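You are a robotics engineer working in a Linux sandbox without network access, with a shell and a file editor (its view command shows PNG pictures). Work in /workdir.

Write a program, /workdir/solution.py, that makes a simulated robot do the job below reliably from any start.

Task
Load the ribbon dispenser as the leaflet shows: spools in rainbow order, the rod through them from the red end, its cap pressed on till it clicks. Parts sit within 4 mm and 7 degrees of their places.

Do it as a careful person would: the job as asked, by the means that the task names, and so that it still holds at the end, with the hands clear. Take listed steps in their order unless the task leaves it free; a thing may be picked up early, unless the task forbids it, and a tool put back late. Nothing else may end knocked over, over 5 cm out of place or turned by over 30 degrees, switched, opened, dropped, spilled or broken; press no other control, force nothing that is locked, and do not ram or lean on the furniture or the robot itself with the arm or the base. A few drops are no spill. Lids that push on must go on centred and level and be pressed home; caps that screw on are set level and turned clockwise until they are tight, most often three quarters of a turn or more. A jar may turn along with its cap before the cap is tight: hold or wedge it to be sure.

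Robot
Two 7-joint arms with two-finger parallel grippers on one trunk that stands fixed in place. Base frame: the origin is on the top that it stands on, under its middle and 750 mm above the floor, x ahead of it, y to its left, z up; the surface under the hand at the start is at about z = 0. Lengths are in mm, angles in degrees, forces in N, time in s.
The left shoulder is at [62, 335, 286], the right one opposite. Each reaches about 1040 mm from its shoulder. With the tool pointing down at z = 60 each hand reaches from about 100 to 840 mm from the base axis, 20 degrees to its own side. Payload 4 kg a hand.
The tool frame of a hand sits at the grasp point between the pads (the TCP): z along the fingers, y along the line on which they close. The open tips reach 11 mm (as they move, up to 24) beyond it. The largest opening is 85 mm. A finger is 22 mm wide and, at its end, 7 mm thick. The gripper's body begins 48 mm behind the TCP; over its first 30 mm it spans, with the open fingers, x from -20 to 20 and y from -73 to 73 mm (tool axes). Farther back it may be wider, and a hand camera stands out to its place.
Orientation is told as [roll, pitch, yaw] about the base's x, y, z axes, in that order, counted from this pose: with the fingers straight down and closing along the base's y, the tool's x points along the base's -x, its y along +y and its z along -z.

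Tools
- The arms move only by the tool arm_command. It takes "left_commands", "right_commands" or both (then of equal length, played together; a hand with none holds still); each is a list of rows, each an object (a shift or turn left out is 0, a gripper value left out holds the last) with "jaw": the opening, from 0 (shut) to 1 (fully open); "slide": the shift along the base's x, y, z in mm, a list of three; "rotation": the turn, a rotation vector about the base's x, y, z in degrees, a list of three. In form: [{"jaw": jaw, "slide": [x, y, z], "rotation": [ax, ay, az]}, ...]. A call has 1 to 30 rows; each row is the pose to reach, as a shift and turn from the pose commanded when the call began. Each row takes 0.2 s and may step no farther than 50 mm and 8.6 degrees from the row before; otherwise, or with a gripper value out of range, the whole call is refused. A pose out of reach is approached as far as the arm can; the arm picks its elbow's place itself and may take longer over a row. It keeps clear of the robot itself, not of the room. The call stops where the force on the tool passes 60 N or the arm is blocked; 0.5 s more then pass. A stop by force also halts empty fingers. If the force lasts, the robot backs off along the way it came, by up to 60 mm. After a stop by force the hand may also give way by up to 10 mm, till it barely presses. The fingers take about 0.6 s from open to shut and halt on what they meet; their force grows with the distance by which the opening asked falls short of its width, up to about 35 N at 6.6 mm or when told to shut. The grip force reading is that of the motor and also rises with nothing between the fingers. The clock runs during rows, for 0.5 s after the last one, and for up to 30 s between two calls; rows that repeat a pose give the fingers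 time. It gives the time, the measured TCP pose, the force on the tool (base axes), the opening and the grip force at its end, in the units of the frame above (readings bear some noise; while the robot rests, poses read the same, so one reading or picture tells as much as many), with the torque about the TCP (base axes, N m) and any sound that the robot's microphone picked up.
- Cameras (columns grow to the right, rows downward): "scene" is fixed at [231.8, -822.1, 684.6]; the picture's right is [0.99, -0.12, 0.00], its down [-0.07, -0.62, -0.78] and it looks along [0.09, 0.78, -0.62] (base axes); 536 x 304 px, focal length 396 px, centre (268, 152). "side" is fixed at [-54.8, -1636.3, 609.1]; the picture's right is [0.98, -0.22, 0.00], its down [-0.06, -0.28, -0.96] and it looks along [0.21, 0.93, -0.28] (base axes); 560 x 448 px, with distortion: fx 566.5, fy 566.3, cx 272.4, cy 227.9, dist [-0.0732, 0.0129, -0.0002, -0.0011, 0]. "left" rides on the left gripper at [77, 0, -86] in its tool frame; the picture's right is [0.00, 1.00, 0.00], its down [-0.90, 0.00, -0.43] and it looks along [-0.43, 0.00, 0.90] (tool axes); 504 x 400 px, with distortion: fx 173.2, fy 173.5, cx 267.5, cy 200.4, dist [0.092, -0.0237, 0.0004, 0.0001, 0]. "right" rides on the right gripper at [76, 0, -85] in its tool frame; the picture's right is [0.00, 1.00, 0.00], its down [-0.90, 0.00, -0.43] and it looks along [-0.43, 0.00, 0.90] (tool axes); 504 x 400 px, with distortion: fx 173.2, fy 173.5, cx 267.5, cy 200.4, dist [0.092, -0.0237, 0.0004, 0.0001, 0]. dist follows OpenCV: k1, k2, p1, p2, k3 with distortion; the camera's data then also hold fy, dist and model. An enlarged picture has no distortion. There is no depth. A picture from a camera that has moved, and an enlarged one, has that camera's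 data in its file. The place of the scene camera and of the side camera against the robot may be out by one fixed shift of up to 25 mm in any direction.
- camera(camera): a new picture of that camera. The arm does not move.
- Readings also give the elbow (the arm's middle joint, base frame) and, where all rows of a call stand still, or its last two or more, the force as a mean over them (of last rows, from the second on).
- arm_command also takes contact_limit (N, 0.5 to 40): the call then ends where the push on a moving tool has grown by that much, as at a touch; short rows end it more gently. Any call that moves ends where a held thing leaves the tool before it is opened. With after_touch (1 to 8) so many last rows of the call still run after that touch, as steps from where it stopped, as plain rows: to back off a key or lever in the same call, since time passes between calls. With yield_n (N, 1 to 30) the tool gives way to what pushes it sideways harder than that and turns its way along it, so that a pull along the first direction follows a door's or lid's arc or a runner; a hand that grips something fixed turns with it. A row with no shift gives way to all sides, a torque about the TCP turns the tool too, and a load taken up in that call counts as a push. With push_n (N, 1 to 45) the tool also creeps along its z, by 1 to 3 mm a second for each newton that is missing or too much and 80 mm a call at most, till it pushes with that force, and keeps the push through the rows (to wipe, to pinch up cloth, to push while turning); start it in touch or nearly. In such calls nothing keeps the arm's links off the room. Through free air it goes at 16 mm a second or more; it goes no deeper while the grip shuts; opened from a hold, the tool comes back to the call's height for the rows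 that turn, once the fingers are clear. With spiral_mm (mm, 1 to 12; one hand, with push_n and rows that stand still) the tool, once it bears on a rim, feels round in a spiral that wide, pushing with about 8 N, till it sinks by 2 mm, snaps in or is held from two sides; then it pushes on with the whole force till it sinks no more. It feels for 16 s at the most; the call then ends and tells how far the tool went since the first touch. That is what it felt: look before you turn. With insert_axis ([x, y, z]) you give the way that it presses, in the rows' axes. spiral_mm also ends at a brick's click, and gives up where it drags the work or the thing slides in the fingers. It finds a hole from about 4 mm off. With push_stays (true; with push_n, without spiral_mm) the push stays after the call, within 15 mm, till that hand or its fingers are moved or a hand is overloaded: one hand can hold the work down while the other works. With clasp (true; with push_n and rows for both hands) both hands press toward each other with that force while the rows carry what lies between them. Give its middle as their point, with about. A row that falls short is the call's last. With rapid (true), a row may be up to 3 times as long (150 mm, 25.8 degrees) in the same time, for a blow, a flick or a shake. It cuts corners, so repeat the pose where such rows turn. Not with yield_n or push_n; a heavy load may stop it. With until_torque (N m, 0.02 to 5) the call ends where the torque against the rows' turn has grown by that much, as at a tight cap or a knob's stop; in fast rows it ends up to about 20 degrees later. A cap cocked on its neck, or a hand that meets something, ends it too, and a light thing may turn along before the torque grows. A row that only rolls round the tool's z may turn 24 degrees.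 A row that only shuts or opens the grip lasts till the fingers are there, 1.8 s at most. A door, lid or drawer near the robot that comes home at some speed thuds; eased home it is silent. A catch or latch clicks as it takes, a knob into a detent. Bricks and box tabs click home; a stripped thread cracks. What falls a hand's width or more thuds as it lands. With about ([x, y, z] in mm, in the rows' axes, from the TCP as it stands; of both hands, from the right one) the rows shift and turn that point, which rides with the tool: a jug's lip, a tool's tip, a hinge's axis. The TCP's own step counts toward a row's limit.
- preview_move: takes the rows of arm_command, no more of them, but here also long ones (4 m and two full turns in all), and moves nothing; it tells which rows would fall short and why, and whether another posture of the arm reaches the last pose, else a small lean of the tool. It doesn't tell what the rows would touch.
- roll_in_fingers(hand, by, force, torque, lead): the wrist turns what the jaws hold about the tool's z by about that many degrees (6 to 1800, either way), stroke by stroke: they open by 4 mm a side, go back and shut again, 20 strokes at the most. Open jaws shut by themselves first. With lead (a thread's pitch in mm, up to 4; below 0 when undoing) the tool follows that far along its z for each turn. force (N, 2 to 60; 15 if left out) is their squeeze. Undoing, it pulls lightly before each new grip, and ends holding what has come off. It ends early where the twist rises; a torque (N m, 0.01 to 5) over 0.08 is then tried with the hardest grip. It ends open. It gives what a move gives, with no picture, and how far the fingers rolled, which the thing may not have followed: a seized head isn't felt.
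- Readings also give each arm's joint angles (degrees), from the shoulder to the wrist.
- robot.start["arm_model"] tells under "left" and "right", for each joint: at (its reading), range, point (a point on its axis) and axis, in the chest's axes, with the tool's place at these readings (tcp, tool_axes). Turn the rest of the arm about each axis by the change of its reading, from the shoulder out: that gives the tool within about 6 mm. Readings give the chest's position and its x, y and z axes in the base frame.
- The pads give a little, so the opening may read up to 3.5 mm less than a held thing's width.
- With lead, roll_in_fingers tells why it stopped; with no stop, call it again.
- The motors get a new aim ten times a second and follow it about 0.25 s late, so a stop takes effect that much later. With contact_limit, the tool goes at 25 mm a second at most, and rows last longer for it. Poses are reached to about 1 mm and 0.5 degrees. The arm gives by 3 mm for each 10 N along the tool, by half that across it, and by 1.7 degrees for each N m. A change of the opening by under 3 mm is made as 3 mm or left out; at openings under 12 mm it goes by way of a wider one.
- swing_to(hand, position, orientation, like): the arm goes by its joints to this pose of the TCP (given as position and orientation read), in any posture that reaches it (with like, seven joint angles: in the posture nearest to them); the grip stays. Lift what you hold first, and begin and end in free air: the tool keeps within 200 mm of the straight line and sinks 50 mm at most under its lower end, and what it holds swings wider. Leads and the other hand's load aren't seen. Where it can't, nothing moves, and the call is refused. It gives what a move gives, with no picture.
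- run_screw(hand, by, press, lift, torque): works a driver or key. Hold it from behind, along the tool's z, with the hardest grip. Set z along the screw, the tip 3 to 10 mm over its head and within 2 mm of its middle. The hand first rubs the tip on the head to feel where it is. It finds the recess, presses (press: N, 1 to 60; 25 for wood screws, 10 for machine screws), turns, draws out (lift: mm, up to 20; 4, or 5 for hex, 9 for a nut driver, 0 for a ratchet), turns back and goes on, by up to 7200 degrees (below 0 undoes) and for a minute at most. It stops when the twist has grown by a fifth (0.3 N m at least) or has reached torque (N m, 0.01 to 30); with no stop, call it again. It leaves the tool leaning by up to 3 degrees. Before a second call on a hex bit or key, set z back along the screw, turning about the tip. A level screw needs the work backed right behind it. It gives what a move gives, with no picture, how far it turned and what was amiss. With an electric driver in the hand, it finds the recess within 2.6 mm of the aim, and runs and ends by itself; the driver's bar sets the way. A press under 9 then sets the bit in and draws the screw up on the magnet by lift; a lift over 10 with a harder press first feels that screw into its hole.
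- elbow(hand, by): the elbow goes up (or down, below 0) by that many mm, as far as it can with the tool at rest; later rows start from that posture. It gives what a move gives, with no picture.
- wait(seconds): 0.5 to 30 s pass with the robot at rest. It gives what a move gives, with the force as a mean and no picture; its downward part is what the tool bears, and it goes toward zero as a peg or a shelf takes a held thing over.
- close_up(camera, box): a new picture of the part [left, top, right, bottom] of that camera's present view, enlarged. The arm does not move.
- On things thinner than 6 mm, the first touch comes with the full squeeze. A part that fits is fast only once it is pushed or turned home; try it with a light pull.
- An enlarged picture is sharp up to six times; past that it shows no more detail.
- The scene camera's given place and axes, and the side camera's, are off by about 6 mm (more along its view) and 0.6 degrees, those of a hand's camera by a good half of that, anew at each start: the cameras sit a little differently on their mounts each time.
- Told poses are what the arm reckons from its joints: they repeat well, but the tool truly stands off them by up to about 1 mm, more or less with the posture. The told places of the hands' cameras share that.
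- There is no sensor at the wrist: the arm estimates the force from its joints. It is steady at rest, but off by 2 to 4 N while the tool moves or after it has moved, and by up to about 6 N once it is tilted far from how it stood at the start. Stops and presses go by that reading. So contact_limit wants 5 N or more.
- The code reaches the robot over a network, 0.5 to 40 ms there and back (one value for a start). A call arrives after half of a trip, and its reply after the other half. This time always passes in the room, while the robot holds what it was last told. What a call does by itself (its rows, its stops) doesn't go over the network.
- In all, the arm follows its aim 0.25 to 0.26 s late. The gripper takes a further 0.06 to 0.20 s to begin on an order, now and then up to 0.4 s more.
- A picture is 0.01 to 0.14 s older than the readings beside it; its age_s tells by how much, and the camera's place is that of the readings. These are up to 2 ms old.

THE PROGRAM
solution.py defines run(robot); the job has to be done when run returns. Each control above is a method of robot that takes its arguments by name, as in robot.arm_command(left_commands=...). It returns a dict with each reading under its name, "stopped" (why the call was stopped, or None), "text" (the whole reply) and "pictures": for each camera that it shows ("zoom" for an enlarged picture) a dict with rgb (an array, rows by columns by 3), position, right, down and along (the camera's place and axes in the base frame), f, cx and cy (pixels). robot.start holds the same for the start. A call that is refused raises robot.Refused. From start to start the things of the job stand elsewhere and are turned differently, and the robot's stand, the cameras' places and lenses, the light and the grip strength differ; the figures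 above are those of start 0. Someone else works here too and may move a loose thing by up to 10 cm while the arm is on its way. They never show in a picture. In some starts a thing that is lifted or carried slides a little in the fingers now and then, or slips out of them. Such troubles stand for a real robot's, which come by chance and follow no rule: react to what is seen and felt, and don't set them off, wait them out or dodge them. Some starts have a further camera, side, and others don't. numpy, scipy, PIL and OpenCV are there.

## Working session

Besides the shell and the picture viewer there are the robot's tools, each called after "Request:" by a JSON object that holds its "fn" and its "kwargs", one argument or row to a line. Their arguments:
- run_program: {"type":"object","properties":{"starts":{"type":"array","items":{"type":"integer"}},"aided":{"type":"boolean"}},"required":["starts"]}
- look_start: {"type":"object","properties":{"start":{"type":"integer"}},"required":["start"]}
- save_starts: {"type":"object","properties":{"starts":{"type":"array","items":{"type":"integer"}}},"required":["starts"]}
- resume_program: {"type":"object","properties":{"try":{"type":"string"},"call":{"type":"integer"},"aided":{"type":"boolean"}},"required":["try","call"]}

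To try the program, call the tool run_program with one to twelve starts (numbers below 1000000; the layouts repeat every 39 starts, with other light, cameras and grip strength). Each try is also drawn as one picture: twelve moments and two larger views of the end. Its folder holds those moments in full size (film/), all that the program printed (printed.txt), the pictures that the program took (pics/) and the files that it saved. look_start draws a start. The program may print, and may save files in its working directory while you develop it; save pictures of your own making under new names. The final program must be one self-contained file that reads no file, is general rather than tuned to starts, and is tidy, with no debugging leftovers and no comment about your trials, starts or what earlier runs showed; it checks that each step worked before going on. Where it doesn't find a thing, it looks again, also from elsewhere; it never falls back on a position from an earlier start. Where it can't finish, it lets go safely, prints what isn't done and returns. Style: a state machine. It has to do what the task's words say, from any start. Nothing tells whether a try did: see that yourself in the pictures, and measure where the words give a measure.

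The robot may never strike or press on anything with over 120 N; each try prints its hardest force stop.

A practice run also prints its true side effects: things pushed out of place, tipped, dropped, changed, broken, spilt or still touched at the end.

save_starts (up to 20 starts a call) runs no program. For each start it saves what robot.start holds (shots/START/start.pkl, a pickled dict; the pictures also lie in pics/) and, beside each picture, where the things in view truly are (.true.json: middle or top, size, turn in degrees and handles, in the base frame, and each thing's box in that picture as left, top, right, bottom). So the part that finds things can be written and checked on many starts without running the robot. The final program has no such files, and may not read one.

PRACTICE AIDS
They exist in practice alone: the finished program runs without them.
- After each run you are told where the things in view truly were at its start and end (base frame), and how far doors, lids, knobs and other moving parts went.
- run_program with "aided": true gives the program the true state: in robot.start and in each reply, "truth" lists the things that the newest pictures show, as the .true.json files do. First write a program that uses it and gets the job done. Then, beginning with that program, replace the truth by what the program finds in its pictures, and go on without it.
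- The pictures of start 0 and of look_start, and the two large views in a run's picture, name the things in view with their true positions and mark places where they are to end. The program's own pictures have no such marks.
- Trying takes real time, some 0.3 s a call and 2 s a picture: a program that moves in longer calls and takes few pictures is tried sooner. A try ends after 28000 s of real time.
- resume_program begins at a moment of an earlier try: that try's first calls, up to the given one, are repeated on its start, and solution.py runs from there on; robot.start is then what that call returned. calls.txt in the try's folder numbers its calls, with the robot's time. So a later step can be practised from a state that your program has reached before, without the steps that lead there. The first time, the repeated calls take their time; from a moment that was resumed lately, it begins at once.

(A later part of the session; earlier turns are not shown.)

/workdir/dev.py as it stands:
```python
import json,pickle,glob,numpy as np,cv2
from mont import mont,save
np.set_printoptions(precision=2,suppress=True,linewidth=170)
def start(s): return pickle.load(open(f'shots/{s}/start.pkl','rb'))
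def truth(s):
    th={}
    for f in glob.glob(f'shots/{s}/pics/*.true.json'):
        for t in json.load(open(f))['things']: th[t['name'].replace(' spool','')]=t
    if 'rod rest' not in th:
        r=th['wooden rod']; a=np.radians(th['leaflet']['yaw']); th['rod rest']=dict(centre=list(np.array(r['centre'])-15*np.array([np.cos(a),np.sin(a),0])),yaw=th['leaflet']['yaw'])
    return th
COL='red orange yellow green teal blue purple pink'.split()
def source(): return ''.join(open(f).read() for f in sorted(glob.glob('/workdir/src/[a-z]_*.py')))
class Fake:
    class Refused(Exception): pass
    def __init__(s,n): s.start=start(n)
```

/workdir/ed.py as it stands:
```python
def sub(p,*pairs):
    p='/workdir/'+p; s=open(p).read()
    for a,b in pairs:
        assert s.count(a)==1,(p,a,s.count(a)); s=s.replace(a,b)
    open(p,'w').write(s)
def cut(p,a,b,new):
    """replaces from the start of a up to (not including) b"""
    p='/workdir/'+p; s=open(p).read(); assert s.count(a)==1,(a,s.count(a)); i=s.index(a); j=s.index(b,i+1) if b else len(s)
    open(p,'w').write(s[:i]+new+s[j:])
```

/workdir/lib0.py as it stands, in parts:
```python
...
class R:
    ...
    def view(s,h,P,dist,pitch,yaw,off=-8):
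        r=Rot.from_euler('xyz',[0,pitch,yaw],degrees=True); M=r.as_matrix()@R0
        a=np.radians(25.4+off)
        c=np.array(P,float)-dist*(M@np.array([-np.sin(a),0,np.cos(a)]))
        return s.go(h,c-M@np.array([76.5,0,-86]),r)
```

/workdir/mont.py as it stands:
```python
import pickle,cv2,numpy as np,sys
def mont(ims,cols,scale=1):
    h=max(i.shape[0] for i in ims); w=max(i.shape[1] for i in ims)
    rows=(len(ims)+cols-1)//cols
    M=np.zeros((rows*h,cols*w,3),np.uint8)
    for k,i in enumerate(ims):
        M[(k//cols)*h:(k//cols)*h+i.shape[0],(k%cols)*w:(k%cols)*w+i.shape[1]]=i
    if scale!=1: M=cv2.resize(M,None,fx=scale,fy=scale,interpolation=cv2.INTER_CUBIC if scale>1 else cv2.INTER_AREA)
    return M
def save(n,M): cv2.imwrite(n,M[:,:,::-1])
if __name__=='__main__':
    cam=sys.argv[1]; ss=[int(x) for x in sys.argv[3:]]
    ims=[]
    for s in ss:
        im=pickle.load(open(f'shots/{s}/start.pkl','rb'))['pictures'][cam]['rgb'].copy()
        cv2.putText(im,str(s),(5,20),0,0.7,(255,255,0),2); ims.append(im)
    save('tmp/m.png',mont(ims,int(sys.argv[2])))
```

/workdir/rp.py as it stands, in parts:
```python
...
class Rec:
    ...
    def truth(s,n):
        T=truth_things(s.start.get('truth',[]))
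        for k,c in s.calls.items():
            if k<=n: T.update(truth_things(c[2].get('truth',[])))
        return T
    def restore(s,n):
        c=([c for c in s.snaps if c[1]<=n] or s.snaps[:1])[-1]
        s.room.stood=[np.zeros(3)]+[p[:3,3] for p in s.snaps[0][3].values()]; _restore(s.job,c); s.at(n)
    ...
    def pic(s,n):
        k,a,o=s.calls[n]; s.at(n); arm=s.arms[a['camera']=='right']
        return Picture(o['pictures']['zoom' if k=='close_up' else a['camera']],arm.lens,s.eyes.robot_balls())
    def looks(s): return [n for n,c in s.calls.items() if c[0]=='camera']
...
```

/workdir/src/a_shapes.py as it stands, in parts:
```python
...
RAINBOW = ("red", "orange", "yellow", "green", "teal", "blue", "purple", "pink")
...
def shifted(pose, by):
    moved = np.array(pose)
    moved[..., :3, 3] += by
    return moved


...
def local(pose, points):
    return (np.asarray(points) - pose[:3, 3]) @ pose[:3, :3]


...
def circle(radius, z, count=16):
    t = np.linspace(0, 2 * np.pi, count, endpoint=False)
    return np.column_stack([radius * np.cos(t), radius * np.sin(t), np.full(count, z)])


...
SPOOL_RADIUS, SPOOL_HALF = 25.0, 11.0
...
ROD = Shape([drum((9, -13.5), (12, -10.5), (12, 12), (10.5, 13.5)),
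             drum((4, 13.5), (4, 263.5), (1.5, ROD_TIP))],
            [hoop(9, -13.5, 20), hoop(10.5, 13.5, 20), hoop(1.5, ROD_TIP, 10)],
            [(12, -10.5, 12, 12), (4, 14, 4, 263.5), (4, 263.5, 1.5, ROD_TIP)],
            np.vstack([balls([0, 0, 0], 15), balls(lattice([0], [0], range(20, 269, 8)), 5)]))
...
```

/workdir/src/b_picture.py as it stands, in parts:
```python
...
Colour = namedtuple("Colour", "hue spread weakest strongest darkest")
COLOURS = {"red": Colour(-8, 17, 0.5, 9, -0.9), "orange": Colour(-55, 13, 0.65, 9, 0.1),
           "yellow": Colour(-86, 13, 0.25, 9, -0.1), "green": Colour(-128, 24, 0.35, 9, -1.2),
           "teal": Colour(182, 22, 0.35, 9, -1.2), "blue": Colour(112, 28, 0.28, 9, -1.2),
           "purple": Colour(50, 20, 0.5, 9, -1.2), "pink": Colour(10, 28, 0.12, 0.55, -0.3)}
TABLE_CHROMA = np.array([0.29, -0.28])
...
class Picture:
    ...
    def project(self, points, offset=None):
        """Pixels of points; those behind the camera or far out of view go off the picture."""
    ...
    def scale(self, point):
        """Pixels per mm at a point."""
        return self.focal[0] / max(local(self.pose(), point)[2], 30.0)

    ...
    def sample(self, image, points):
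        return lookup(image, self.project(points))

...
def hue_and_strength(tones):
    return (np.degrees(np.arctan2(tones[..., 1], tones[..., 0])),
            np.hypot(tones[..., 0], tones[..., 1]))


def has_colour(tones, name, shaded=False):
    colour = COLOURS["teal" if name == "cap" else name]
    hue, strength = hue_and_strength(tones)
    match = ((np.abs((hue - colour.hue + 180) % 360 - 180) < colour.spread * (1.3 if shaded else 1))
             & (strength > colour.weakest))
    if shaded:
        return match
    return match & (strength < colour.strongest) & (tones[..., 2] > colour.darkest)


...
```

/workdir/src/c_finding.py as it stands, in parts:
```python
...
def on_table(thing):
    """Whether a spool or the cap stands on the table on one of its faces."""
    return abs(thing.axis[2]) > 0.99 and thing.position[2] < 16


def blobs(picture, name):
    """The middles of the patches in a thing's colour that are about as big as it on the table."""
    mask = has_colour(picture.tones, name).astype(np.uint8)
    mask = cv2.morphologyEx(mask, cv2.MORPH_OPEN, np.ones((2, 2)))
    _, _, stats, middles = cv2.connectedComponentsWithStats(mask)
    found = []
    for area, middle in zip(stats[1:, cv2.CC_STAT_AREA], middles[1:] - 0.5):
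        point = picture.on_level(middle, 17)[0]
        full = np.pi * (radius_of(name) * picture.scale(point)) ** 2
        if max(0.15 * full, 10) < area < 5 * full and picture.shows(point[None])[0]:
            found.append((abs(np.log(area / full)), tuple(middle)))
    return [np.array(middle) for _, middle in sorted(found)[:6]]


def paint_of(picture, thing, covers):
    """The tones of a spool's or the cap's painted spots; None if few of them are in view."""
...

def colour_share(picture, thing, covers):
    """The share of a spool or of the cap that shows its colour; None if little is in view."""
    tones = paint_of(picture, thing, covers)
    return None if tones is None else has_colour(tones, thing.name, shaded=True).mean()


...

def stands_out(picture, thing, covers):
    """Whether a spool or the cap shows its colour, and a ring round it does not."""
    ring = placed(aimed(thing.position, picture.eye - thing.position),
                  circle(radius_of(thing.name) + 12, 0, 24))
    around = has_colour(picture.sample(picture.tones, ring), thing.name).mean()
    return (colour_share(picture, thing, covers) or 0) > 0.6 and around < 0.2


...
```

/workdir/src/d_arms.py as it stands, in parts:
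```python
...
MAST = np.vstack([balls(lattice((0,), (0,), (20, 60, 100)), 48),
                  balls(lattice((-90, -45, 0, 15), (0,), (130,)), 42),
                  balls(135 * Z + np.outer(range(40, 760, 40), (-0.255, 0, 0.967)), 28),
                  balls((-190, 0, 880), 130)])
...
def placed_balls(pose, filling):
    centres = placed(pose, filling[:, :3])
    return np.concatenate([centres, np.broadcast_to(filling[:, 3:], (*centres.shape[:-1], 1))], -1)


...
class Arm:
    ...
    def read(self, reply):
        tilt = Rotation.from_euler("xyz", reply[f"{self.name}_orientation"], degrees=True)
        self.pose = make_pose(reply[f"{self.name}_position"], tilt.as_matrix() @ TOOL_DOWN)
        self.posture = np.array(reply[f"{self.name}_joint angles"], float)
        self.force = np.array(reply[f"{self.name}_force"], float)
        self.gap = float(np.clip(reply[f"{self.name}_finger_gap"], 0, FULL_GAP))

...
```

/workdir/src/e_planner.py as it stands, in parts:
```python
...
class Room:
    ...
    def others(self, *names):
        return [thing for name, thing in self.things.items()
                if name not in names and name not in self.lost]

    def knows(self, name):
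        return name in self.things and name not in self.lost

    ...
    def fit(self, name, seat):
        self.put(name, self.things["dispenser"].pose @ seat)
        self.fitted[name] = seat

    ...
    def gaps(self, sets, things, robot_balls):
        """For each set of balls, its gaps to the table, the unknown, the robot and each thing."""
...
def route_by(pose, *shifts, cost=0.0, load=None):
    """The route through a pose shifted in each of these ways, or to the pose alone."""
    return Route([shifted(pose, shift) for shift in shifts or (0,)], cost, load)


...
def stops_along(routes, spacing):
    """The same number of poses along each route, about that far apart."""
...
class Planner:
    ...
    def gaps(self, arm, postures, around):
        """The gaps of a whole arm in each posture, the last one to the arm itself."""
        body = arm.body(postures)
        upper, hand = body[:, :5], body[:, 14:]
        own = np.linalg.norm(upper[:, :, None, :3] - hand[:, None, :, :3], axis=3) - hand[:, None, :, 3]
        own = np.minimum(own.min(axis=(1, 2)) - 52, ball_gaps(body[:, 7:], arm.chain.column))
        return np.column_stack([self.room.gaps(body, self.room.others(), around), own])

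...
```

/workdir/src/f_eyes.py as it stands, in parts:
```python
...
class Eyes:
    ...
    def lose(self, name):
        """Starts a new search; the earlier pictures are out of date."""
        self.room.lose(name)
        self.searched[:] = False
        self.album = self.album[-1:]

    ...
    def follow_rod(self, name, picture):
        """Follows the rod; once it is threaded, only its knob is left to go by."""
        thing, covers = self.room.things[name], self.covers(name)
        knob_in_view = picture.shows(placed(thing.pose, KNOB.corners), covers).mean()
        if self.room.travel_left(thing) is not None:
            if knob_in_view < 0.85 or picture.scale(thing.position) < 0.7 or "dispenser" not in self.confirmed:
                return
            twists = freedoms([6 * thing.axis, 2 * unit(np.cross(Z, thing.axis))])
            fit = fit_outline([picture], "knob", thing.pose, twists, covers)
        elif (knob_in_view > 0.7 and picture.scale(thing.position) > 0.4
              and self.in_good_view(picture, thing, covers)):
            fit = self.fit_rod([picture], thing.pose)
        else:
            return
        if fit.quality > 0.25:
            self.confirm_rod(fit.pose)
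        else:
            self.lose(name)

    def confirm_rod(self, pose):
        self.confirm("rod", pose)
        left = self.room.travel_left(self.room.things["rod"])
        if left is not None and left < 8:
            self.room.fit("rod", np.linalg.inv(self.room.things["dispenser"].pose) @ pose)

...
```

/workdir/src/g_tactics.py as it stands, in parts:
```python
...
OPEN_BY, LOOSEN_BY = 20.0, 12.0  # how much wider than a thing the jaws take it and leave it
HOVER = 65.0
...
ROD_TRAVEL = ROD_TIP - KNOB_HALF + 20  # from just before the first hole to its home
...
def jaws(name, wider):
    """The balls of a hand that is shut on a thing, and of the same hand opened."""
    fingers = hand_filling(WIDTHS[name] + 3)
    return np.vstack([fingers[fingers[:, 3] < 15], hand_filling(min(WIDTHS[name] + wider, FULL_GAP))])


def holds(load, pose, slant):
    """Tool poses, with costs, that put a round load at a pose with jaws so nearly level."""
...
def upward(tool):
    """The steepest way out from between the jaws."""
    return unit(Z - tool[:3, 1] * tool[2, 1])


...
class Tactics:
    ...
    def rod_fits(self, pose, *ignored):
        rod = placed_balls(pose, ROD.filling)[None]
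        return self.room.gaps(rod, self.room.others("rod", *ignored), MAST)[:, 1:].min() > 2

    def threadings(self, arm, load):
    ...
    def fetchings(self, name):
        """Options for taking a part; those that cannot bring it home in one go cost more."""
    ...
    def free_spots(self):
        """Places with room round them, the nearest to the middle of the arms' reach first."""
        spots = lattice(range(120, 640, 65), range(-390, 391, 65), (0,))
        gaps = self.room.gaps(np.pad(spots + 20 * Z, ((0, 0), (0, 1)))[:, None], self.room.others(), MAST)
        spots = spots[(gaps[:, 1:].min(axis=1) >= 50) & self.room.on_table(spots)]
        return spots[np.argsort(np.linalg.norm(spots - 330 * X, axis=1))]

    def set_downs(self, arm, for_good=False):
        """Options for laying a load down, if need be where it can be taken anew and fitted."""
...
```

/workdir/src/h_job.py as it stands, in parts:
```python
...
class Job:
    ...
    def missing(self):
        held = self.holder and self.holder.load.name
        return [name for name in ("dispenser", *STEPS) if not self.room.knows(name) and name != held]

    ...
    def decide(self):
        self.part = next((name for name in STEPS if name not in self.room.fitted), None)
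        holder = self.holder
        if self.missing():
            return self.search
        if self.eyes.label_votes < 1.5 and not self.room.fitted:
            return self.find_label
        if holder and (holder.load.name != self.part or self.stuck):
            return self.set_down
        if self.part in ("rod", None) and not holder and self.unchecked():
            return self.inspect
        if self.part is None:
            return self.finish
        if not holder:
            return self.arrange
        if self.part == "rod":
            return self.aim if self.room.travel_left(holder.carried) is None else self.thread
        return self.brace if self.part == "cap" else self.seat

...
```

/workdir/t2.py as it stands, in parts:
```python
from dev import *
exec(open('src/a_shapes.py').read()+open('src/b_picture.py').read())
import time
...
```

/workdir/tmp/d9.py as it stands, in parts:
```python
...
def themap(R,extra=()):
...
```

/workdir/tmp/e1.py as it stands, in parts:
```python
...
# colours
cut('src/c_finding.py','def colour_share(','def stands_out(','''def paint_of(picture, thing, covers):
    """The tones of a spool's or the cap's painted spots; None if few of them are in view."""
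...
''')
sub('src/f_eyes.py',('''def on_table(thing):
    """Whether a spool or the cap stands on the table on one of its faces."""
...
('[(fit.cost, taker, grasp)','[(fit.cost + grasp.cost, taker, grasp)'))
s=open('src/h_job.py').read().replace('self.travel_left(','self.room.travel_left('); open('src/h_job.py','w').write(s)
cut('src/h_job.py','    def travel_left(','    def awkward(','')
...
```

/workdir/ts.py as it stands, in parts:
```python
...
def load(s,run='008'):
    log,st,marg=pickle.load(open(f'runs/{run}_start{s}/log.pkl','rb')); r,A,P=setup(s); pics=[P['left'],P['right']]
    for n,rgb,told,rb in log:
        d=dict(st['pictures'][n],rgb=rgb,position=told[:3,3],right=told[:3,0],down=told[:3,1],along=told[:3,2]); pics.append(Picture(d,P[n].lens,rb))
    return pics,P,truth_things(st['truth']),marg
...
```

View /workdir/tmp/m.png

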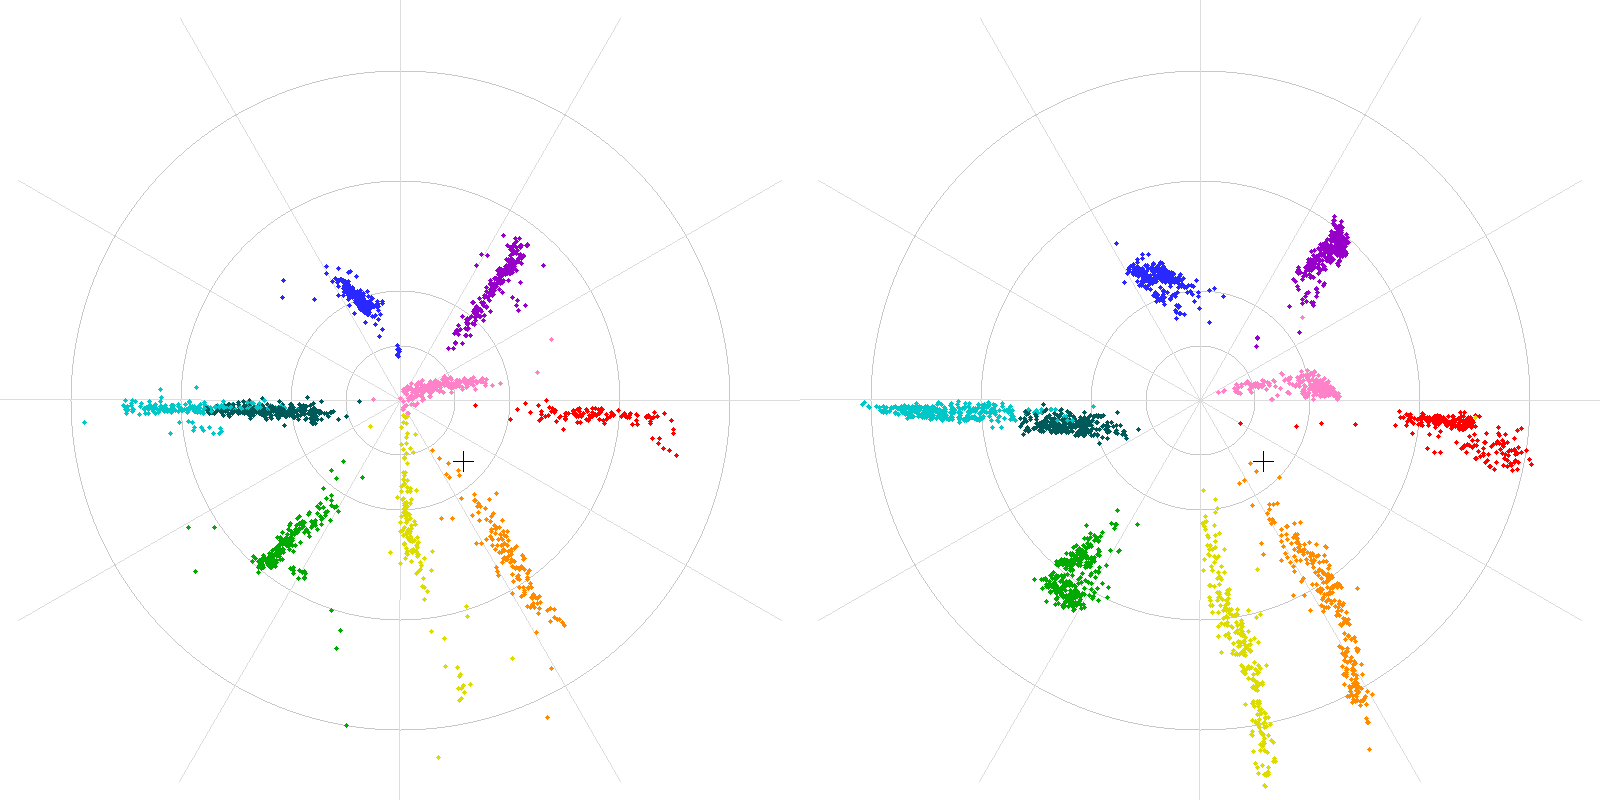

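```bash
cd /workdir; cat > tmp/e2.py <<'E'
from ed import *
sub('src/b_picture.py',('"red": Colour(-8, 17, 0.5, 9, -0.9)','"red": Colour(-8, 17, 0.72, 9, -0.9)'),
('"purple": Colour(50, 20, 0.5, 9, -1.2), "pink": Colour(10, 28, 0.12, 0.55, -0.3)}','"purple": Colour(50, 20, 0.4, 9, -1.2), "pink": Colour(10, 24, 0.12, 0.72, -0.3)}'),
('''             & (strength > colour.weakest))
    if shaded:
        return match
    return match & (strength < colour.strongest) & (tones[..., 2] > colour.darkest)
''','''             & (strength > colour.weakest) & (strength < colour.strongest))
    return match & (shaded | (tones[..., 2] > colour.darkest))


def washed_out(tones):
    return (hue_and_strength(tones)[1] < 0.22) & (tones[..., 2] > 0.25)
'''))
cut('src/c_finding.py','def colour_share(','def stands_out(','''def share_of(tones, name):
    """The share of the tones that have a colour; it tends to a half where glare washes them out."""
    match = has_colour(tones, name, shaded=True)
    return (match.sum() + 4) / ((match | ~washed_out(tones)).sum() + 8)


def colour_share(picture, thing, covers):
    """The share of a spool or of the cap that shows its colour; None if little is in view."""
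    tones = paint_of(picture, thing, covers)
    return None if tones is None else share_of(tones, thing.name)


def miscoloured(picture, thing, covers):
    """Whether a spool on the table has another's colour; glare can make any of them look pink."""
    tones = paint_of(picture, thing, covers)
    return thing.name in RAINBOW and on_table(thing) and tones is not None and any(
        has_colour(tones, name).mean() > 0.25 for name in RAINBOW if name not in (thing.name, "pink"))


''')
sub('src/c_finding.py',('''    mask = has_colour(picture.tones, name).astype(np.uint8)
    mask = cv2.morphologyEx(mask, cv2.MORPH_OPEN''','''    mask = has_colour(picture.tones, name) | (washed_out(picture.tones) & (name in ("pink", "yellow")))
    mask = cv2.morphologyEx(mask.astype(np.uint8), cv2.MORPH_OPEN'''))
E
./py tmp/e2.py; cat > tmp/ev.py <<'E'
from rp import *
rows=pickle.load(open('tmp/st1.pkl','rb'))+pickle.load(open('tmp/st2.pkl','rb'))
mis=lambda t,n:any(has_colour(t,o).mean()>0.25 for o in RAINBOW if o not in(n,'pink'))
C=Counter()
for run,n,name,fitted,q,sc,t,rgb,top in rows:
    if len(t)<25: continue
    C[name,fitted,'n']+=1; s=share_of(t,name)
    if fitted:
        if s<=.4: C[name,1,'low']+=1
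        for o in RAINBOW:
            if o!=name and name!='cap' and share_of(t,o)>.4: C[name,1,'as '+o]+=1
        continue
    if name!='cap' and mis(t,name): print('false mis',run,n,name,[(o,round(has_colour(t,o).mean(),2)) for o in RAINBOW if has_colour(t,o).mean()>.2])
    if s<=.6: C[name,0,'miss']+=1
    for o in RAINBOW:
        if o!=name and name!='cap' and share_of(t,o)>.6 and not mis(t,o): print('wrong',run,n,name,'as',o,'own %.2f'%s,'sc %.2f'%sc)
for k in sorted(C): print(k,C[k],end='; ')
E
./py tmp/ev.py
```

```text
wrong 015_start7 31 red as pink own 0.05 sc 1.06
wrong 015_start7 36 red as pink own 0.05 sc 0.95
wrong 015_start10 28 red as pink own 0.05 sc 0.97
wrong 015_start11 10 red as pink own 0.11 sc 0.68
wrong 015_start18 16 red as pink own 0.09 sc 0.65
('blue', 0, 'miss') 7; ('blue', False, 'n') 195; ('blue', True, 'n') 110; ('cap', 0, 'miss') 24; ('cap', False, 'n') 358; ('cap', True, 'n') 3; ('green', False, 'n') 205; ('green', True, 'n') 136; ('orange', 0, 'miss') 22; ('orange', False, 'n') 138; ('orange', 1, 'as yellow') 1; ('orange', True, 'n') 141; ('pink', 0, 'miss') 10; ('pink', False, 'n') 257; ('pink', 1, 'as purple') 1; ('pink', 1, 'low') 1; ('pink', True, 'n') 67; ('purple', 0, 'miss') 5; ('purple', False, 'n') 247; ('purple', 1, 'as pink') 2; ('purple', True, 'n') 87; ('red', 0, 'miss') 16; ('red', False, 'n') 112; ('red', 1, 'as pink') 2; ('red', True, 'n') 143; ('teal', False, 'n') 223; ('teal', True, 'n') 121; ('yellow', 0, 'miss') 2; ('yellow', False, 'n') 127; ('yellow', 1, 'as red') 1; ('yellow', 1, 'low') 1; ('yellow', True, 'n') 153; 
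```

```bash
cd /workdir; cat > tmp/e3.py <<'E'
from ed import *
cut('src/c_finding.py','def miscoloured(','def stands_out(','''def miscoloured(picture, thing, covers):
    """Whether a spool on the table shows another's colour; in glare, red looks a deep pink."""
    tones = paint_of(picture, thing, covers)
    if thing.name == "cap" or tones is None or not on_table(thing):
        return False
    top = picture.sample(picture.tones, thing.position + circle(18, SPOOL_HALF))
    return (thing.name == "pink" and np.median(hue_and_strength(top)[1]) > 0.5) or any(
        has_colour(tones, name).mean() > 0.25 for name in RAINBOW if name not in (thing.name, "pink"))


''')
sub('src/f_eyes.py',('''            self.confirm_rod(fit.pose)
        else:
            self.lose(name)''','''            self.confirm_rod(fit.pose)
        elif picture.scale(thing.position) > 0.7:
            self.lose(name)'''))
sub('src/h_job.py',('''        if self.missing():
            return False''','''        if not self.room.knows(witness) or not self.room.knows(name):
            return False'''))
E
./py tmp/e3.py; awk '/STATE fetch rod/{f=1} f' runs/015_start4/log.txt | grep -v "home? " | cut -c1-190 | head -64
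```

```text
 298.0 #158 STATE fetch rod
 303.5 #159   reach left 7.1 [420.2  21.1  90. ] [ -0.1   0.3 -10. ] dq 0
 304.8 #161   look dis:2.3 rod:17.3 | lost [] votes 2.2 leaf
 304.8 #161 STATE fetch rod
 307.3 #162   reach left 12.3 [419.2   7.   92. ] [-0.6  2.8 -9.6] dq 0
 308.2 #164   look dis:1.9 rod:18.0 | lost [] votes 2.2 leaf
 313.1 #167   grip 23.2
 314.4 #168 STATE aim rod
 318.2 #170   reach left 6.0 [253.4 262.5 100.4] [-2.9  2.  -9.3] dq 1
 324.4 #172   reach right -9.3 [200.1  -9.1 238.2] [ 5.1 -1.  -8.6] dq 5
 324.4 #173   look cap:0.8 dis:0.3 | lost [] votes 2.2 leaf
 324.4 #174   refer ('dispenser', 0.89, 255) [ 0.5  0.  -1.5]
 344.4 #177   reach right -2.3 [ 430.9 -131.5  182.4] [-6.   5.7 -5.6] dq 0
 344.4 #178   look dis:1.0 | lost [] votes 2.2 leaf
 344.4 #179   refer ('dispenser', 0.95, 143) [-0.5  0.5 -1.2]
 344.4 #179   hold [('dispenser', 0.95, 143), ('rod', 0.46, 227)] [-0.  -1.2 -2.7] 3.5
 346.7 #182   refer ('dispenser', 0.95, 143) [-0.3  0.5 -1.1]
 346.7 #182   hold [('dispenser', 0.95, 143), ('rod', 0.76, 171)] [ 1.  -1.8 -0.3] 2.3
 346.7 #182 SETBACK the rod has shifted in the fingers
 346.7 #182 STATE recover rod
 348.0 #183 STATE aim rod
 352.2 #185   reach left 7.5 [256.1 262.6  96.3] [-3.   2.9 -9.1] dq 2
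 358.3 #187   reach right -9.1 [223.1  -9.3 250.7] [ 4.  -0.4 -9.1] dq 2
 358.3 #188   look dis:0.2 | lost [] votes 2.2 leaf
 358.3 #189   refer ('dispenser', 0.88, 234) [ 0.5  0.6 -1.2]
 379.5 #194   reach right -3.3 [ 360.6 -196.8  150.3] [-3.   8.5 -4.3] dq 0
 379.5 #195   look dis:1.6 | lost [] votes 2.2 leaf
 379.5 #196   refer ('dispenser', 0.95, 136) [-0.5  1.3 -0.9]
 379.5 #196   hold [('dispenser', 0.95, 136), ('rod', 0.79, 197)] [ 3.3 -0.6  1.1] 0.5
 381.6 #199   refer ('dispenser', 0.94, 134) [-0.6  1.4 -0.9]
 381.6 #199   hold [('dispenser', 0.94, 134), ('rod', 0.83, 148)] [ 1.2  1.2 -0. ] 0.3
 381.6 #199 STATE thread rod
 383.9 #201   look dis:1.6 | lost [] votes 2.2 leaf
 386.0 #203   look dis:1.6 | lost [] votes 2.2 leaf
 388.4 #205   look dis:1.6 | lost [] votes 2.2 leaf
 391.5 #208   look dis:1.5 | lost [] votes 2.2 leaf
 394.9 #210   glide off [-0.8 -0.6 -0.7] [ 0.   0.1 -0.1]
 394.9 #211   look dis:13.2 | lost [] votes 2.2 leaf
 397.3 #213   LOSE dispenser [('dispenser', 0.59, 93), ('dispenser', 0.5, 89), ('dispenser', 0.34, 65)]
 397.3 #213   look  | lost ['dispenser'] votes 2.2 leaf
 404.0 #214 SETBACK the rod's tip was caught
 404.0 #214 STATE recover rod
 405.3 #215 STATE search rod
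 409.4 #216   reach left 0.5 [ 390.1 -100.2  216. ] [-3.2 -3.2 -8.9] dq 1
 409.4 #217   look  | lost ['dispenser'] votes 2.2 leaf
 409.4 #217 STATE search rod
 423.5 #221   reach left 0.8 [ 250.6 -261.7  228. ] [ 1.7 -1.6 -9.7] dq 2
 423.5 #222   look cap:2.9 | lost [] votes 0.4 leaf
 423.5 #222 STATE aim rod
 423.5 #222 STATE set_down rod
 423.5 #222 SETBACK no arm has a free way there
 423.5 #222 STATE untangle rod
 423.5 #222 STATE recover rod
 428.5 #224   look  | lost [] votes 0.4 leaf
 428.5 #225   look cap:1.2 | lost [] votes 0.4 leaf
 428.5 #225 STATE aim rod
 428.5 #225 STATE set_down rod
 428.5 #225 SETBACK no arm has a free way there
 428.5 #225 STATE untangle rod
 428.5 #225 STATE recover rod
 428.5 #226   look  | lost [] votes 0.4 leaf
 428.5 #227   look cap:1.3 | lost [] votes 0.4 leaf
 428.5 #227 STATE aim rod
 428.5 #227 STATE set_down rod
```

```bash
cd /workdir; cat > tmp/d4.py <<'E'
from rp import *
from mont import *
exec(open('tmp/d9.py').read().split("if __name__")[0])
R=Rec('015_start4'); ims=[]
for n in (161,164,208,211,213,217):
    R.restore(n); p=R.pic(n); T=R.truth(n); print(n,T['dispenser'].position,T['rod'].position if n<165 else '',R.arms[0].force)
    ims.append(p.rgb)
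for n in range(199,215):
    k,a,o=R.calls[n]
    if 'truth' in o and k=='camera': 
        D=R.truth(n)['dispenser'].pose
        print(n,[(t['name'][:6],local(D,np.array(t['centre'])).round(1),round(t['yaw'],1)) for t in o['truth'] if 'rod' in t['name'] and 'rest' not in t['name'] or t['name'][:4] in('teal','blue','gree')])
R.restore(225); J=R.job; arm=J.holder; print(J.dispenser, R.room.fitted.keys(), len(J.tactics.threadings(arm,arm.load)), len(J.tactics.free_spots()), len(J.tactics.set_downs(arm)))
save('tmp/m.png',np.vstack([np.hstack(ims[:3]),np.hstack(ims[3:])])); save('tmp/m2.png',themap(R))
E
./py tmp/d4.py
```

```text
161 [ 330. -140.    0.] [419.7   6.2  28. ] [-1.  -1.3  1. ]
164 [ 330. -140.    0.] [419.7   6.2  28. ] [0.  0.5 1.5]
208 [ 332. -157.    0.]  [ 0.3  0.7 -1.3]
211 [ 333. -171.    0.]  [-0.2 -0.8  0.1]
213 [ 340. -205.    0.]  [ 0.   0.4 -1.5]
217 [ 334. -170.    0.]  [-2.1 -0.7  0.9]
201 [('green ', array([-13.1,   0.5,  39. ]), -169.0), ('teal s', array([14.3,  0.3, 39. ]), 11.0), ('blue s', array([41.8,  0. , 39. ]), -169.0), ('wooden', array([-246.9,    3.2,   46. ]), -176.0)]
203 [('green ', array([-13.1,   0.5,  39. ]), -169.0), ('teal s', array([14.3,  0.3, 39. ]), 11.0), ('blue s', array([41.8,  0. , 39. ]), -169.0), ('wooden', array([-216.5,    2.4,   46. ]), -177.0)]
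205 [('green ', array([-13.1,   0.5,  39. ]), -169.0), ('teal s', array([14.3,  0.3, 39. ]), 11.0), ('blue s', array([41.8,  0. , 39. ]), -169.0), ('wooden', array([-188.9,    3.1,   45. ]), -178.0)]
208 [('green ', array([-14.1,   0.7,  39. ]), -169.0), ('teal s', array([13.3,  0.5, 39. ]), 11.0), ('blue s', array([40.8,  0.2, 39. ]), -169.0), ('wooden', array([-191.8,    3.7,   45. ]), -178.0)]
211 [('green ', array([-14.1,   0.7,  39. ]), -169.0), ('teal s', array([13.3,  0.5, 39. ]), 11.0), ('blue s', array([40.8,  0.2, 39. ]), -169.0), ('wooden', array([-195.8,    4.4,   46. ]), -179.0)]
213 [('green ', array([-14.1,   0.5,  40. ]), -171.0), ('teal s', array([13.3,  0.7, 40. ]), 10.0), ('blue s', array([40.8,  0.9, 40. ]), -170.0), ('wooden', array([-195.6,    2. ,   47. ]), -179.0)]
[[   0.2    1.     0.   333.8]
 [  -1.     0.2    0.  -171.4]
 [   0.     0.     1.     0. ]
 [   0.     0.     0.     1. ]] dict_keys(['red', 'orange', 'yellow', 'green', 'teal', 'blue', 'purple', 'pink']) 0 28 0
```

View /workdir/tmp/m.png

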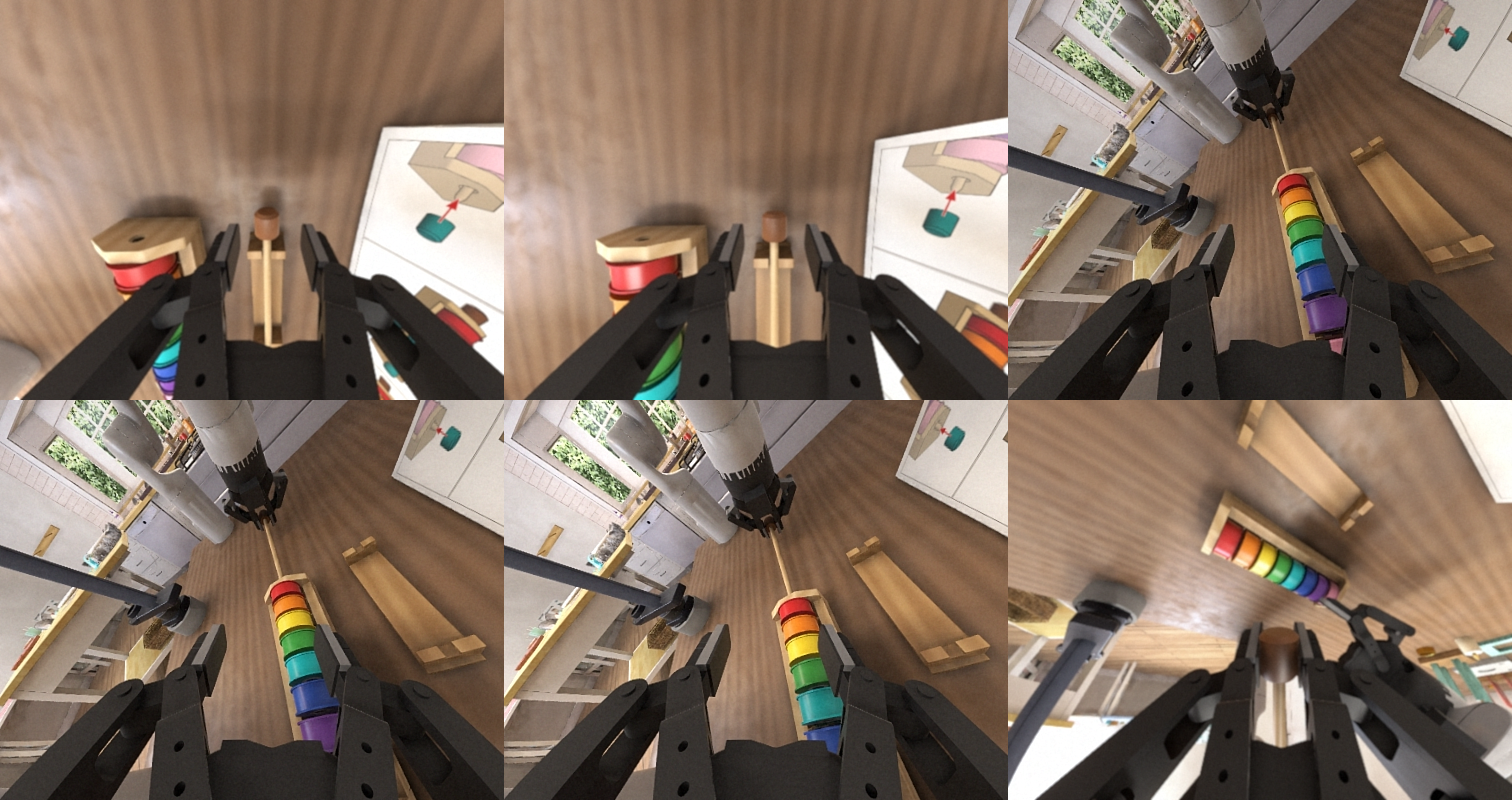

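```bash
cd /workdir; cat > tmp/d4.py <<'E'
from rp import *
from mont import *
exec(open('tmp/d9.py').read().split("if __name__")[0])
R=Rec('015_start4'); R.restore(225); J=R.job; arm=J.holder; T=J.tactics
home=T.home('rod'); back=-ROD_TRAVEL*home[:3,2]
print(arm.load.pose,len(holds(arm.load,home,50)),T.rod_fits(shifted(home,back),'dispenser'))
print(R.room.gaps(placed_balls(shifted(home,back),ROD.filling)[None],R.room.others('rod','dispenser'),MAST),[t.name for t in R.room.others('rod','dispenser')])
for tool,c in holds(arm.load,home,50):
    r=route_by(tool,back+45*Z,back,0,HOVER*upward(tool)); h=placed_balls(stops_along([r],14),jaws('rod',OPEN_BY)).reshape(1,-1,4)
    print(R.room.gaps(h,R.room.others('rod'),MAST))
R=Rec('015_start11'); R.restore(190); J=R.job; T=J.tactics
print(len(T.fetchings('rod')),R.room.things['rod'].pose,R.truth(190)['rod'].pose,J.dispenser)
save('tmp/m.png',themap(R))
E
./py tmp/d4.py; grep -E "rod" runs/015_start11/log.txt | head -12 | cut -c1-200;  awk '/STATE fetch cap/{f=1} f' runs/015_start10/log.txt | grep -v "home? " | cut -c1-190 | head -40
```

```text
[[ 0.   0.3 -0.9 -2.2]
 [ 1.   0.   0.  -3.6]
 [ 0.  -0.9 -0.3 13.1]
 [ 0.   0.   0.   1. ]] 7 True
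[[ 24.4 219.4 232.7  50.   50.   50.   29.1  50.   50.   50.   50.   50.   50.   50. ]] ['cap', 'rod rest', 'leaflet', 'red', 'orange', 'yellow', 'green', 'teal', 'blue', 'purple', 'pink']
[[ 26.4 168.8 164.3  -1.5  50.   33.5  50.   -0.   25.8  32.7  42.4  47.6  50.   50.   50. ]]
[[ 22.8 167.8 144.5  -1.5  50.   45.1  50.   -0.   25.8  32.7  42.4  47.6  50.   50.   50. ]]
[[ 18.3 170.   99.   -3.5  50.   50.   50.   -0.   25.8  32.7  42.4  47.6  50.   50.   50. ]]
[[ 15.  175.4  26.6  -8.6  50.   50.   50.   -0.   25.8  32.7  42.3  47.6  50.   50.   50. ]]
[[ 10.  111.8 212.9  -9.8  50.    1.7  50.   -0.   25.7  32.7  42.2  50.   50.   50.   50. ]]
[[ 14.8 169.1 199.7  -2.9  50.   15.3  50.   -0.   25.8  32.7  42.3  50.   50.   50.   50. ]]
[[ 21.  168.4 186.8  -1.9  50.   25.6  50.   -0.   25.8  32.7  42.4  47.6  50.   50.   50. ]]
0 [[  0.   -1.    0.2 420.8]
 [  0.   -0.2  -1.   77.6]
 [  1.    0.    0.   28. ]
 [  0.    0.    0.    1. ]] [[  0.   -1.    0.2 419.7]
 [  0.   -0.2  -1.   77.2]
 [  1.    0.   -0.   28. ]
 [  0.    0.    0.    1. ]] [[ -0.3  -0.9   0.  324.7]
 [  0.9  -0.3   0.  -99.4]
 [  0.    0.    1.    0. ]
 [  0.    0.    0.    1. ]]
   0.0 #0   look blu:4.0 cap:3.8 gre:0.8 ora:0.7 red:2.5 rod:23.4 tea:0.3 yel:4.9 | lost [] votes 0.0 leaf
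   8.8 #4   look dis:1.9 gre:1.6 ora:1.1 pur:1.8 rod:20.0 tea:1.5 | lost [] votes 0.7 leaf
  11.4 #6   look blu:3.8 gre:1.2 ora:0.7 pin:4.1 pur:5.2 red:1.3 rod:1.2 tea:0.6 yel:2.2 | lost [] votes 0.7 leaf
  16.4 #8   look cap:0.5 gre:3.2 ora:3.5 pin:0.6 pur:7.5 red:3.3 rod:3.1 tea:3.8 yel:5.0 | lost [] votes 0.7 leaf
  23.8 #12   look cap:0.7 dis:0.2 gre:1.3 ora:0.6 pin:0.5 red:1.1 rod:0.7 tea:0.7 | lost [] votes 1.7 leaf
  30.1 #15   look blu:2.0 dis:2.4 gre:6.8 ora:2.3 pur:5.5 red:0.3 rod:1.9 tea:3.3 | lost [] votes 1.7 leaf
 212.3 #114   look cap:0.8 dis:1.4 pin:1.3 rod:1.3 | lost [] votes 1.7 leaf
 219.9 #120   look cap:1.1 dis:1.5 pin:1.1 rod:1.3 | lost [] votes 1.7 leaf
 298.6 #159 STATE inspect rod
 307.6 #163 STATE inspect rod
 316.3 #167 STATE relocate rod
 343.4 #181 STATE inspect rod
 413.2 #233 STATE fetch cap
 424.8 #236   reach right 8.7 [ 477.7 -458.7   94.3] [ 1.8  6.8 -7.1] dq 2
 426.1 #238   look cap:0.8 dis:0.9 | lost [] votes 13.8 leaf
 431.0 #241   grip 24.2
 432.1 #242    ! arm_command stopped in row 4 (right hand): the held thing left the tool; the comma [] [array([ 0.1, -1.3,  0.3]), array([-1.2, -0.9,  0. ])]
 432.1 #242 SETBACK the right hand was held up
 432.1 #242 STATE recover cap
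 432.1 #242   LOSE cap [('dispenser', 0.37, 331), ('dispenser', 0.29, 359), ('cap', 0.87, 97)]
 432.1 #242 STATE search cap
 438.0 #244   reach left 0.2 [ 480.3 -331.2  197.5] [ 0.  -5.5 -8.3] dq 1
 438.0 #245   look cap:1.5 | lost [] votes 13.8 leaf
 438.0 #245 STATE fetch cap
 445.7 #248   reach right 42.6 [ 461.1 -446.7   95.1] [ 1.8  6.8 -7.1] dq 1
 447.0 #250   look cap:1.4 dis:1.1 | lost [] votes 13.8 leaf
 451.8 #253   grip 32.0
 451.8 #253   LOSE cap [('dispenser', 0.3, 295), ('dispenser', 0.22, 330), ('cap', 0.77, 65)]
 451.8 #253 SETBACK the fingers closed to 32 mm
 451.8 #253 STATE recover cap
 451.8 #253   let go [-1.5 -0.2 -0.2]
 455.0 #256 STATE search cap
 461.0 #258   reach left 0.2 [ 469.8 -312.5  196.9] [ 0.  -5.5 -8.3] dq 0
 461.0 #259   look cap:1.3 | lost [] votes 13.8 leaf
 461.0 #259 STATE fetch cap
 467.5 #261   reach right 42.6 [ 461.9 -446.4   94.4] [ 1.8  6.8 -7.1] dq 0
 468.7 #263   look cap:1.5 dis:1.5 | lost [] votes 13.8 leaf
 473.1 #266    ! arm_command stopped in row 2 (right hand): the held thing left the tool; the comma [] [array([-0.8, -1.4, -0.3]), array([-0.6, -0.1,  0.5])]
 473.1 #266   grip 0.0
 473.1 #266   LOSE cap [('dispenser', 0.3, 295), ('dispenser', 0.22, 329), ('cap', 0.77, 66)]
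 473.1 #266 SETBACK the fingers closed to 0 mm
 473.1 #266 STATE recover cap
 473.1 #266   let go [-0.6 -0.1  0.5]
 476.5 #269 STATE search cap
 482.8 #271   reach left 0.2 [ 469.9 -311.9  196.6] [-0.  -5.5 -8.3] dq 1
 482.8 #272   look cap:3.1 | lost [] votes 13.8 leaf
 482.8 #272 STATE fetch cap
 485.9 #273   reach left 42.3 [ 506.9 -360.2   94.6] [-0.  -7.1 -7.1] dq 2
 486.8 #275   look cap:0.7 | lost [] votes 13.8 leaf
 491.4 #278   grip 0.0
 491.4 #278   LOSE cap [('cap', 0.56, 88), ('cap', 0.53, 87), ('cap', 0.72, 65)]
 491.4 #278 SETBACK the fingers closed to 0 mm
```

```bash
cd /workdir; cat > tmp/d10.py <<'E'
from rp import *
from mont import *
R=Rec('015_start10'); ims=[]
for n in [238,245,250,259,263,272,275]+[n for n in R.looks() if n>278][:5]:
    R.restore(n+9); p=R.pic(n); th=R.room.things.get('cap'); tr=[t for k,c in R.calls.items() if k<=n for t in c[2].get('truth',[]) if t['name']=='end cap'][-1]
    print(n,tr['centre'],tr['size'],tr['yaw'],th and (th.position,th.axis))
    c=p.project(np.array(tr['centre'],float)[None])[0].astype(int).clip(30,p.size-30); ims.append(cv2.resize(p.rgb[c[1]-30:c[1]+30,c[0]-30:c[0]+30],None,fx=4,fy=4,interpolation=cv2.INTER_CUBIC))
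save('tmp/m2.png',mont(ims,6,1))
E
./py tmp/d10.py
```

```text
238 [475.0, -446.0, 13.0] [24.0, 24.0, 25.0] -170.0 (array([ 465.6, -432. ,   12.5]), array([ 0.,  0., -1.]))
245 [467.0, -432.0, 12.0] [24.0, 24.0, 25.0] -153.0 (array([ 466.7, -433.3,   12.5]), array([ 0.,  0., -1.]))
250 [467.0, -432.0, 12.0] [24.0, 24.0, 25.0] -153.0 (array([ 467.9, -429.7,   12.5]), array([ 0.,  0., -1.]))
259 [469.0, -430.0, 12.0] [24.0, 24.0, 25.0] -153.0 (array([ 468.3, -431.3,   12.5]), array([ 0.,  0., -1.]))
263 [469.0, -430.0, 12.0] [24.0, 24.0, 25.0] -153.0 (array([ 506.2, -374.8,   12.5]), array([ 0.,  0., -1.]))
272 [505.0, -372.0, 12.0] [24.0, 24.0, 25.0] 43.0 (array([ 505.3, -372.4,   12.5]), array([ 0.,  0., -1.]))
275 [505.0, -372.0, 12.0] [24.0, 24.0, 25.0] 43.0 (array([ 505.3, -372.4,   12.5]), array([ 0.,  0., -1.]))
285 [453.0, -426.0, 12.0] [24.0, 24.0, 25.0] -148.0 None
288 [453.0, -426.0, 12.0] [24.0, 24.0, 25.0] -148.0 None
294 [314.0, 66.0, 79.0] [24.0, 24.0, 25.0] -109.0 (array([315. ,  65. ,  12.5]), array([ 0.,  0., -1.]))
301 [313.0, 62.0, 12.0] [24.0, 24.0, 25.0] -118.0 None
307 [314.0, 65.0, 79.0] [24.0, 24.0, 25.0] -119.0 (array([315. ,  65. ,  12.5]), array([ 0.,  0., -1.]))
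```

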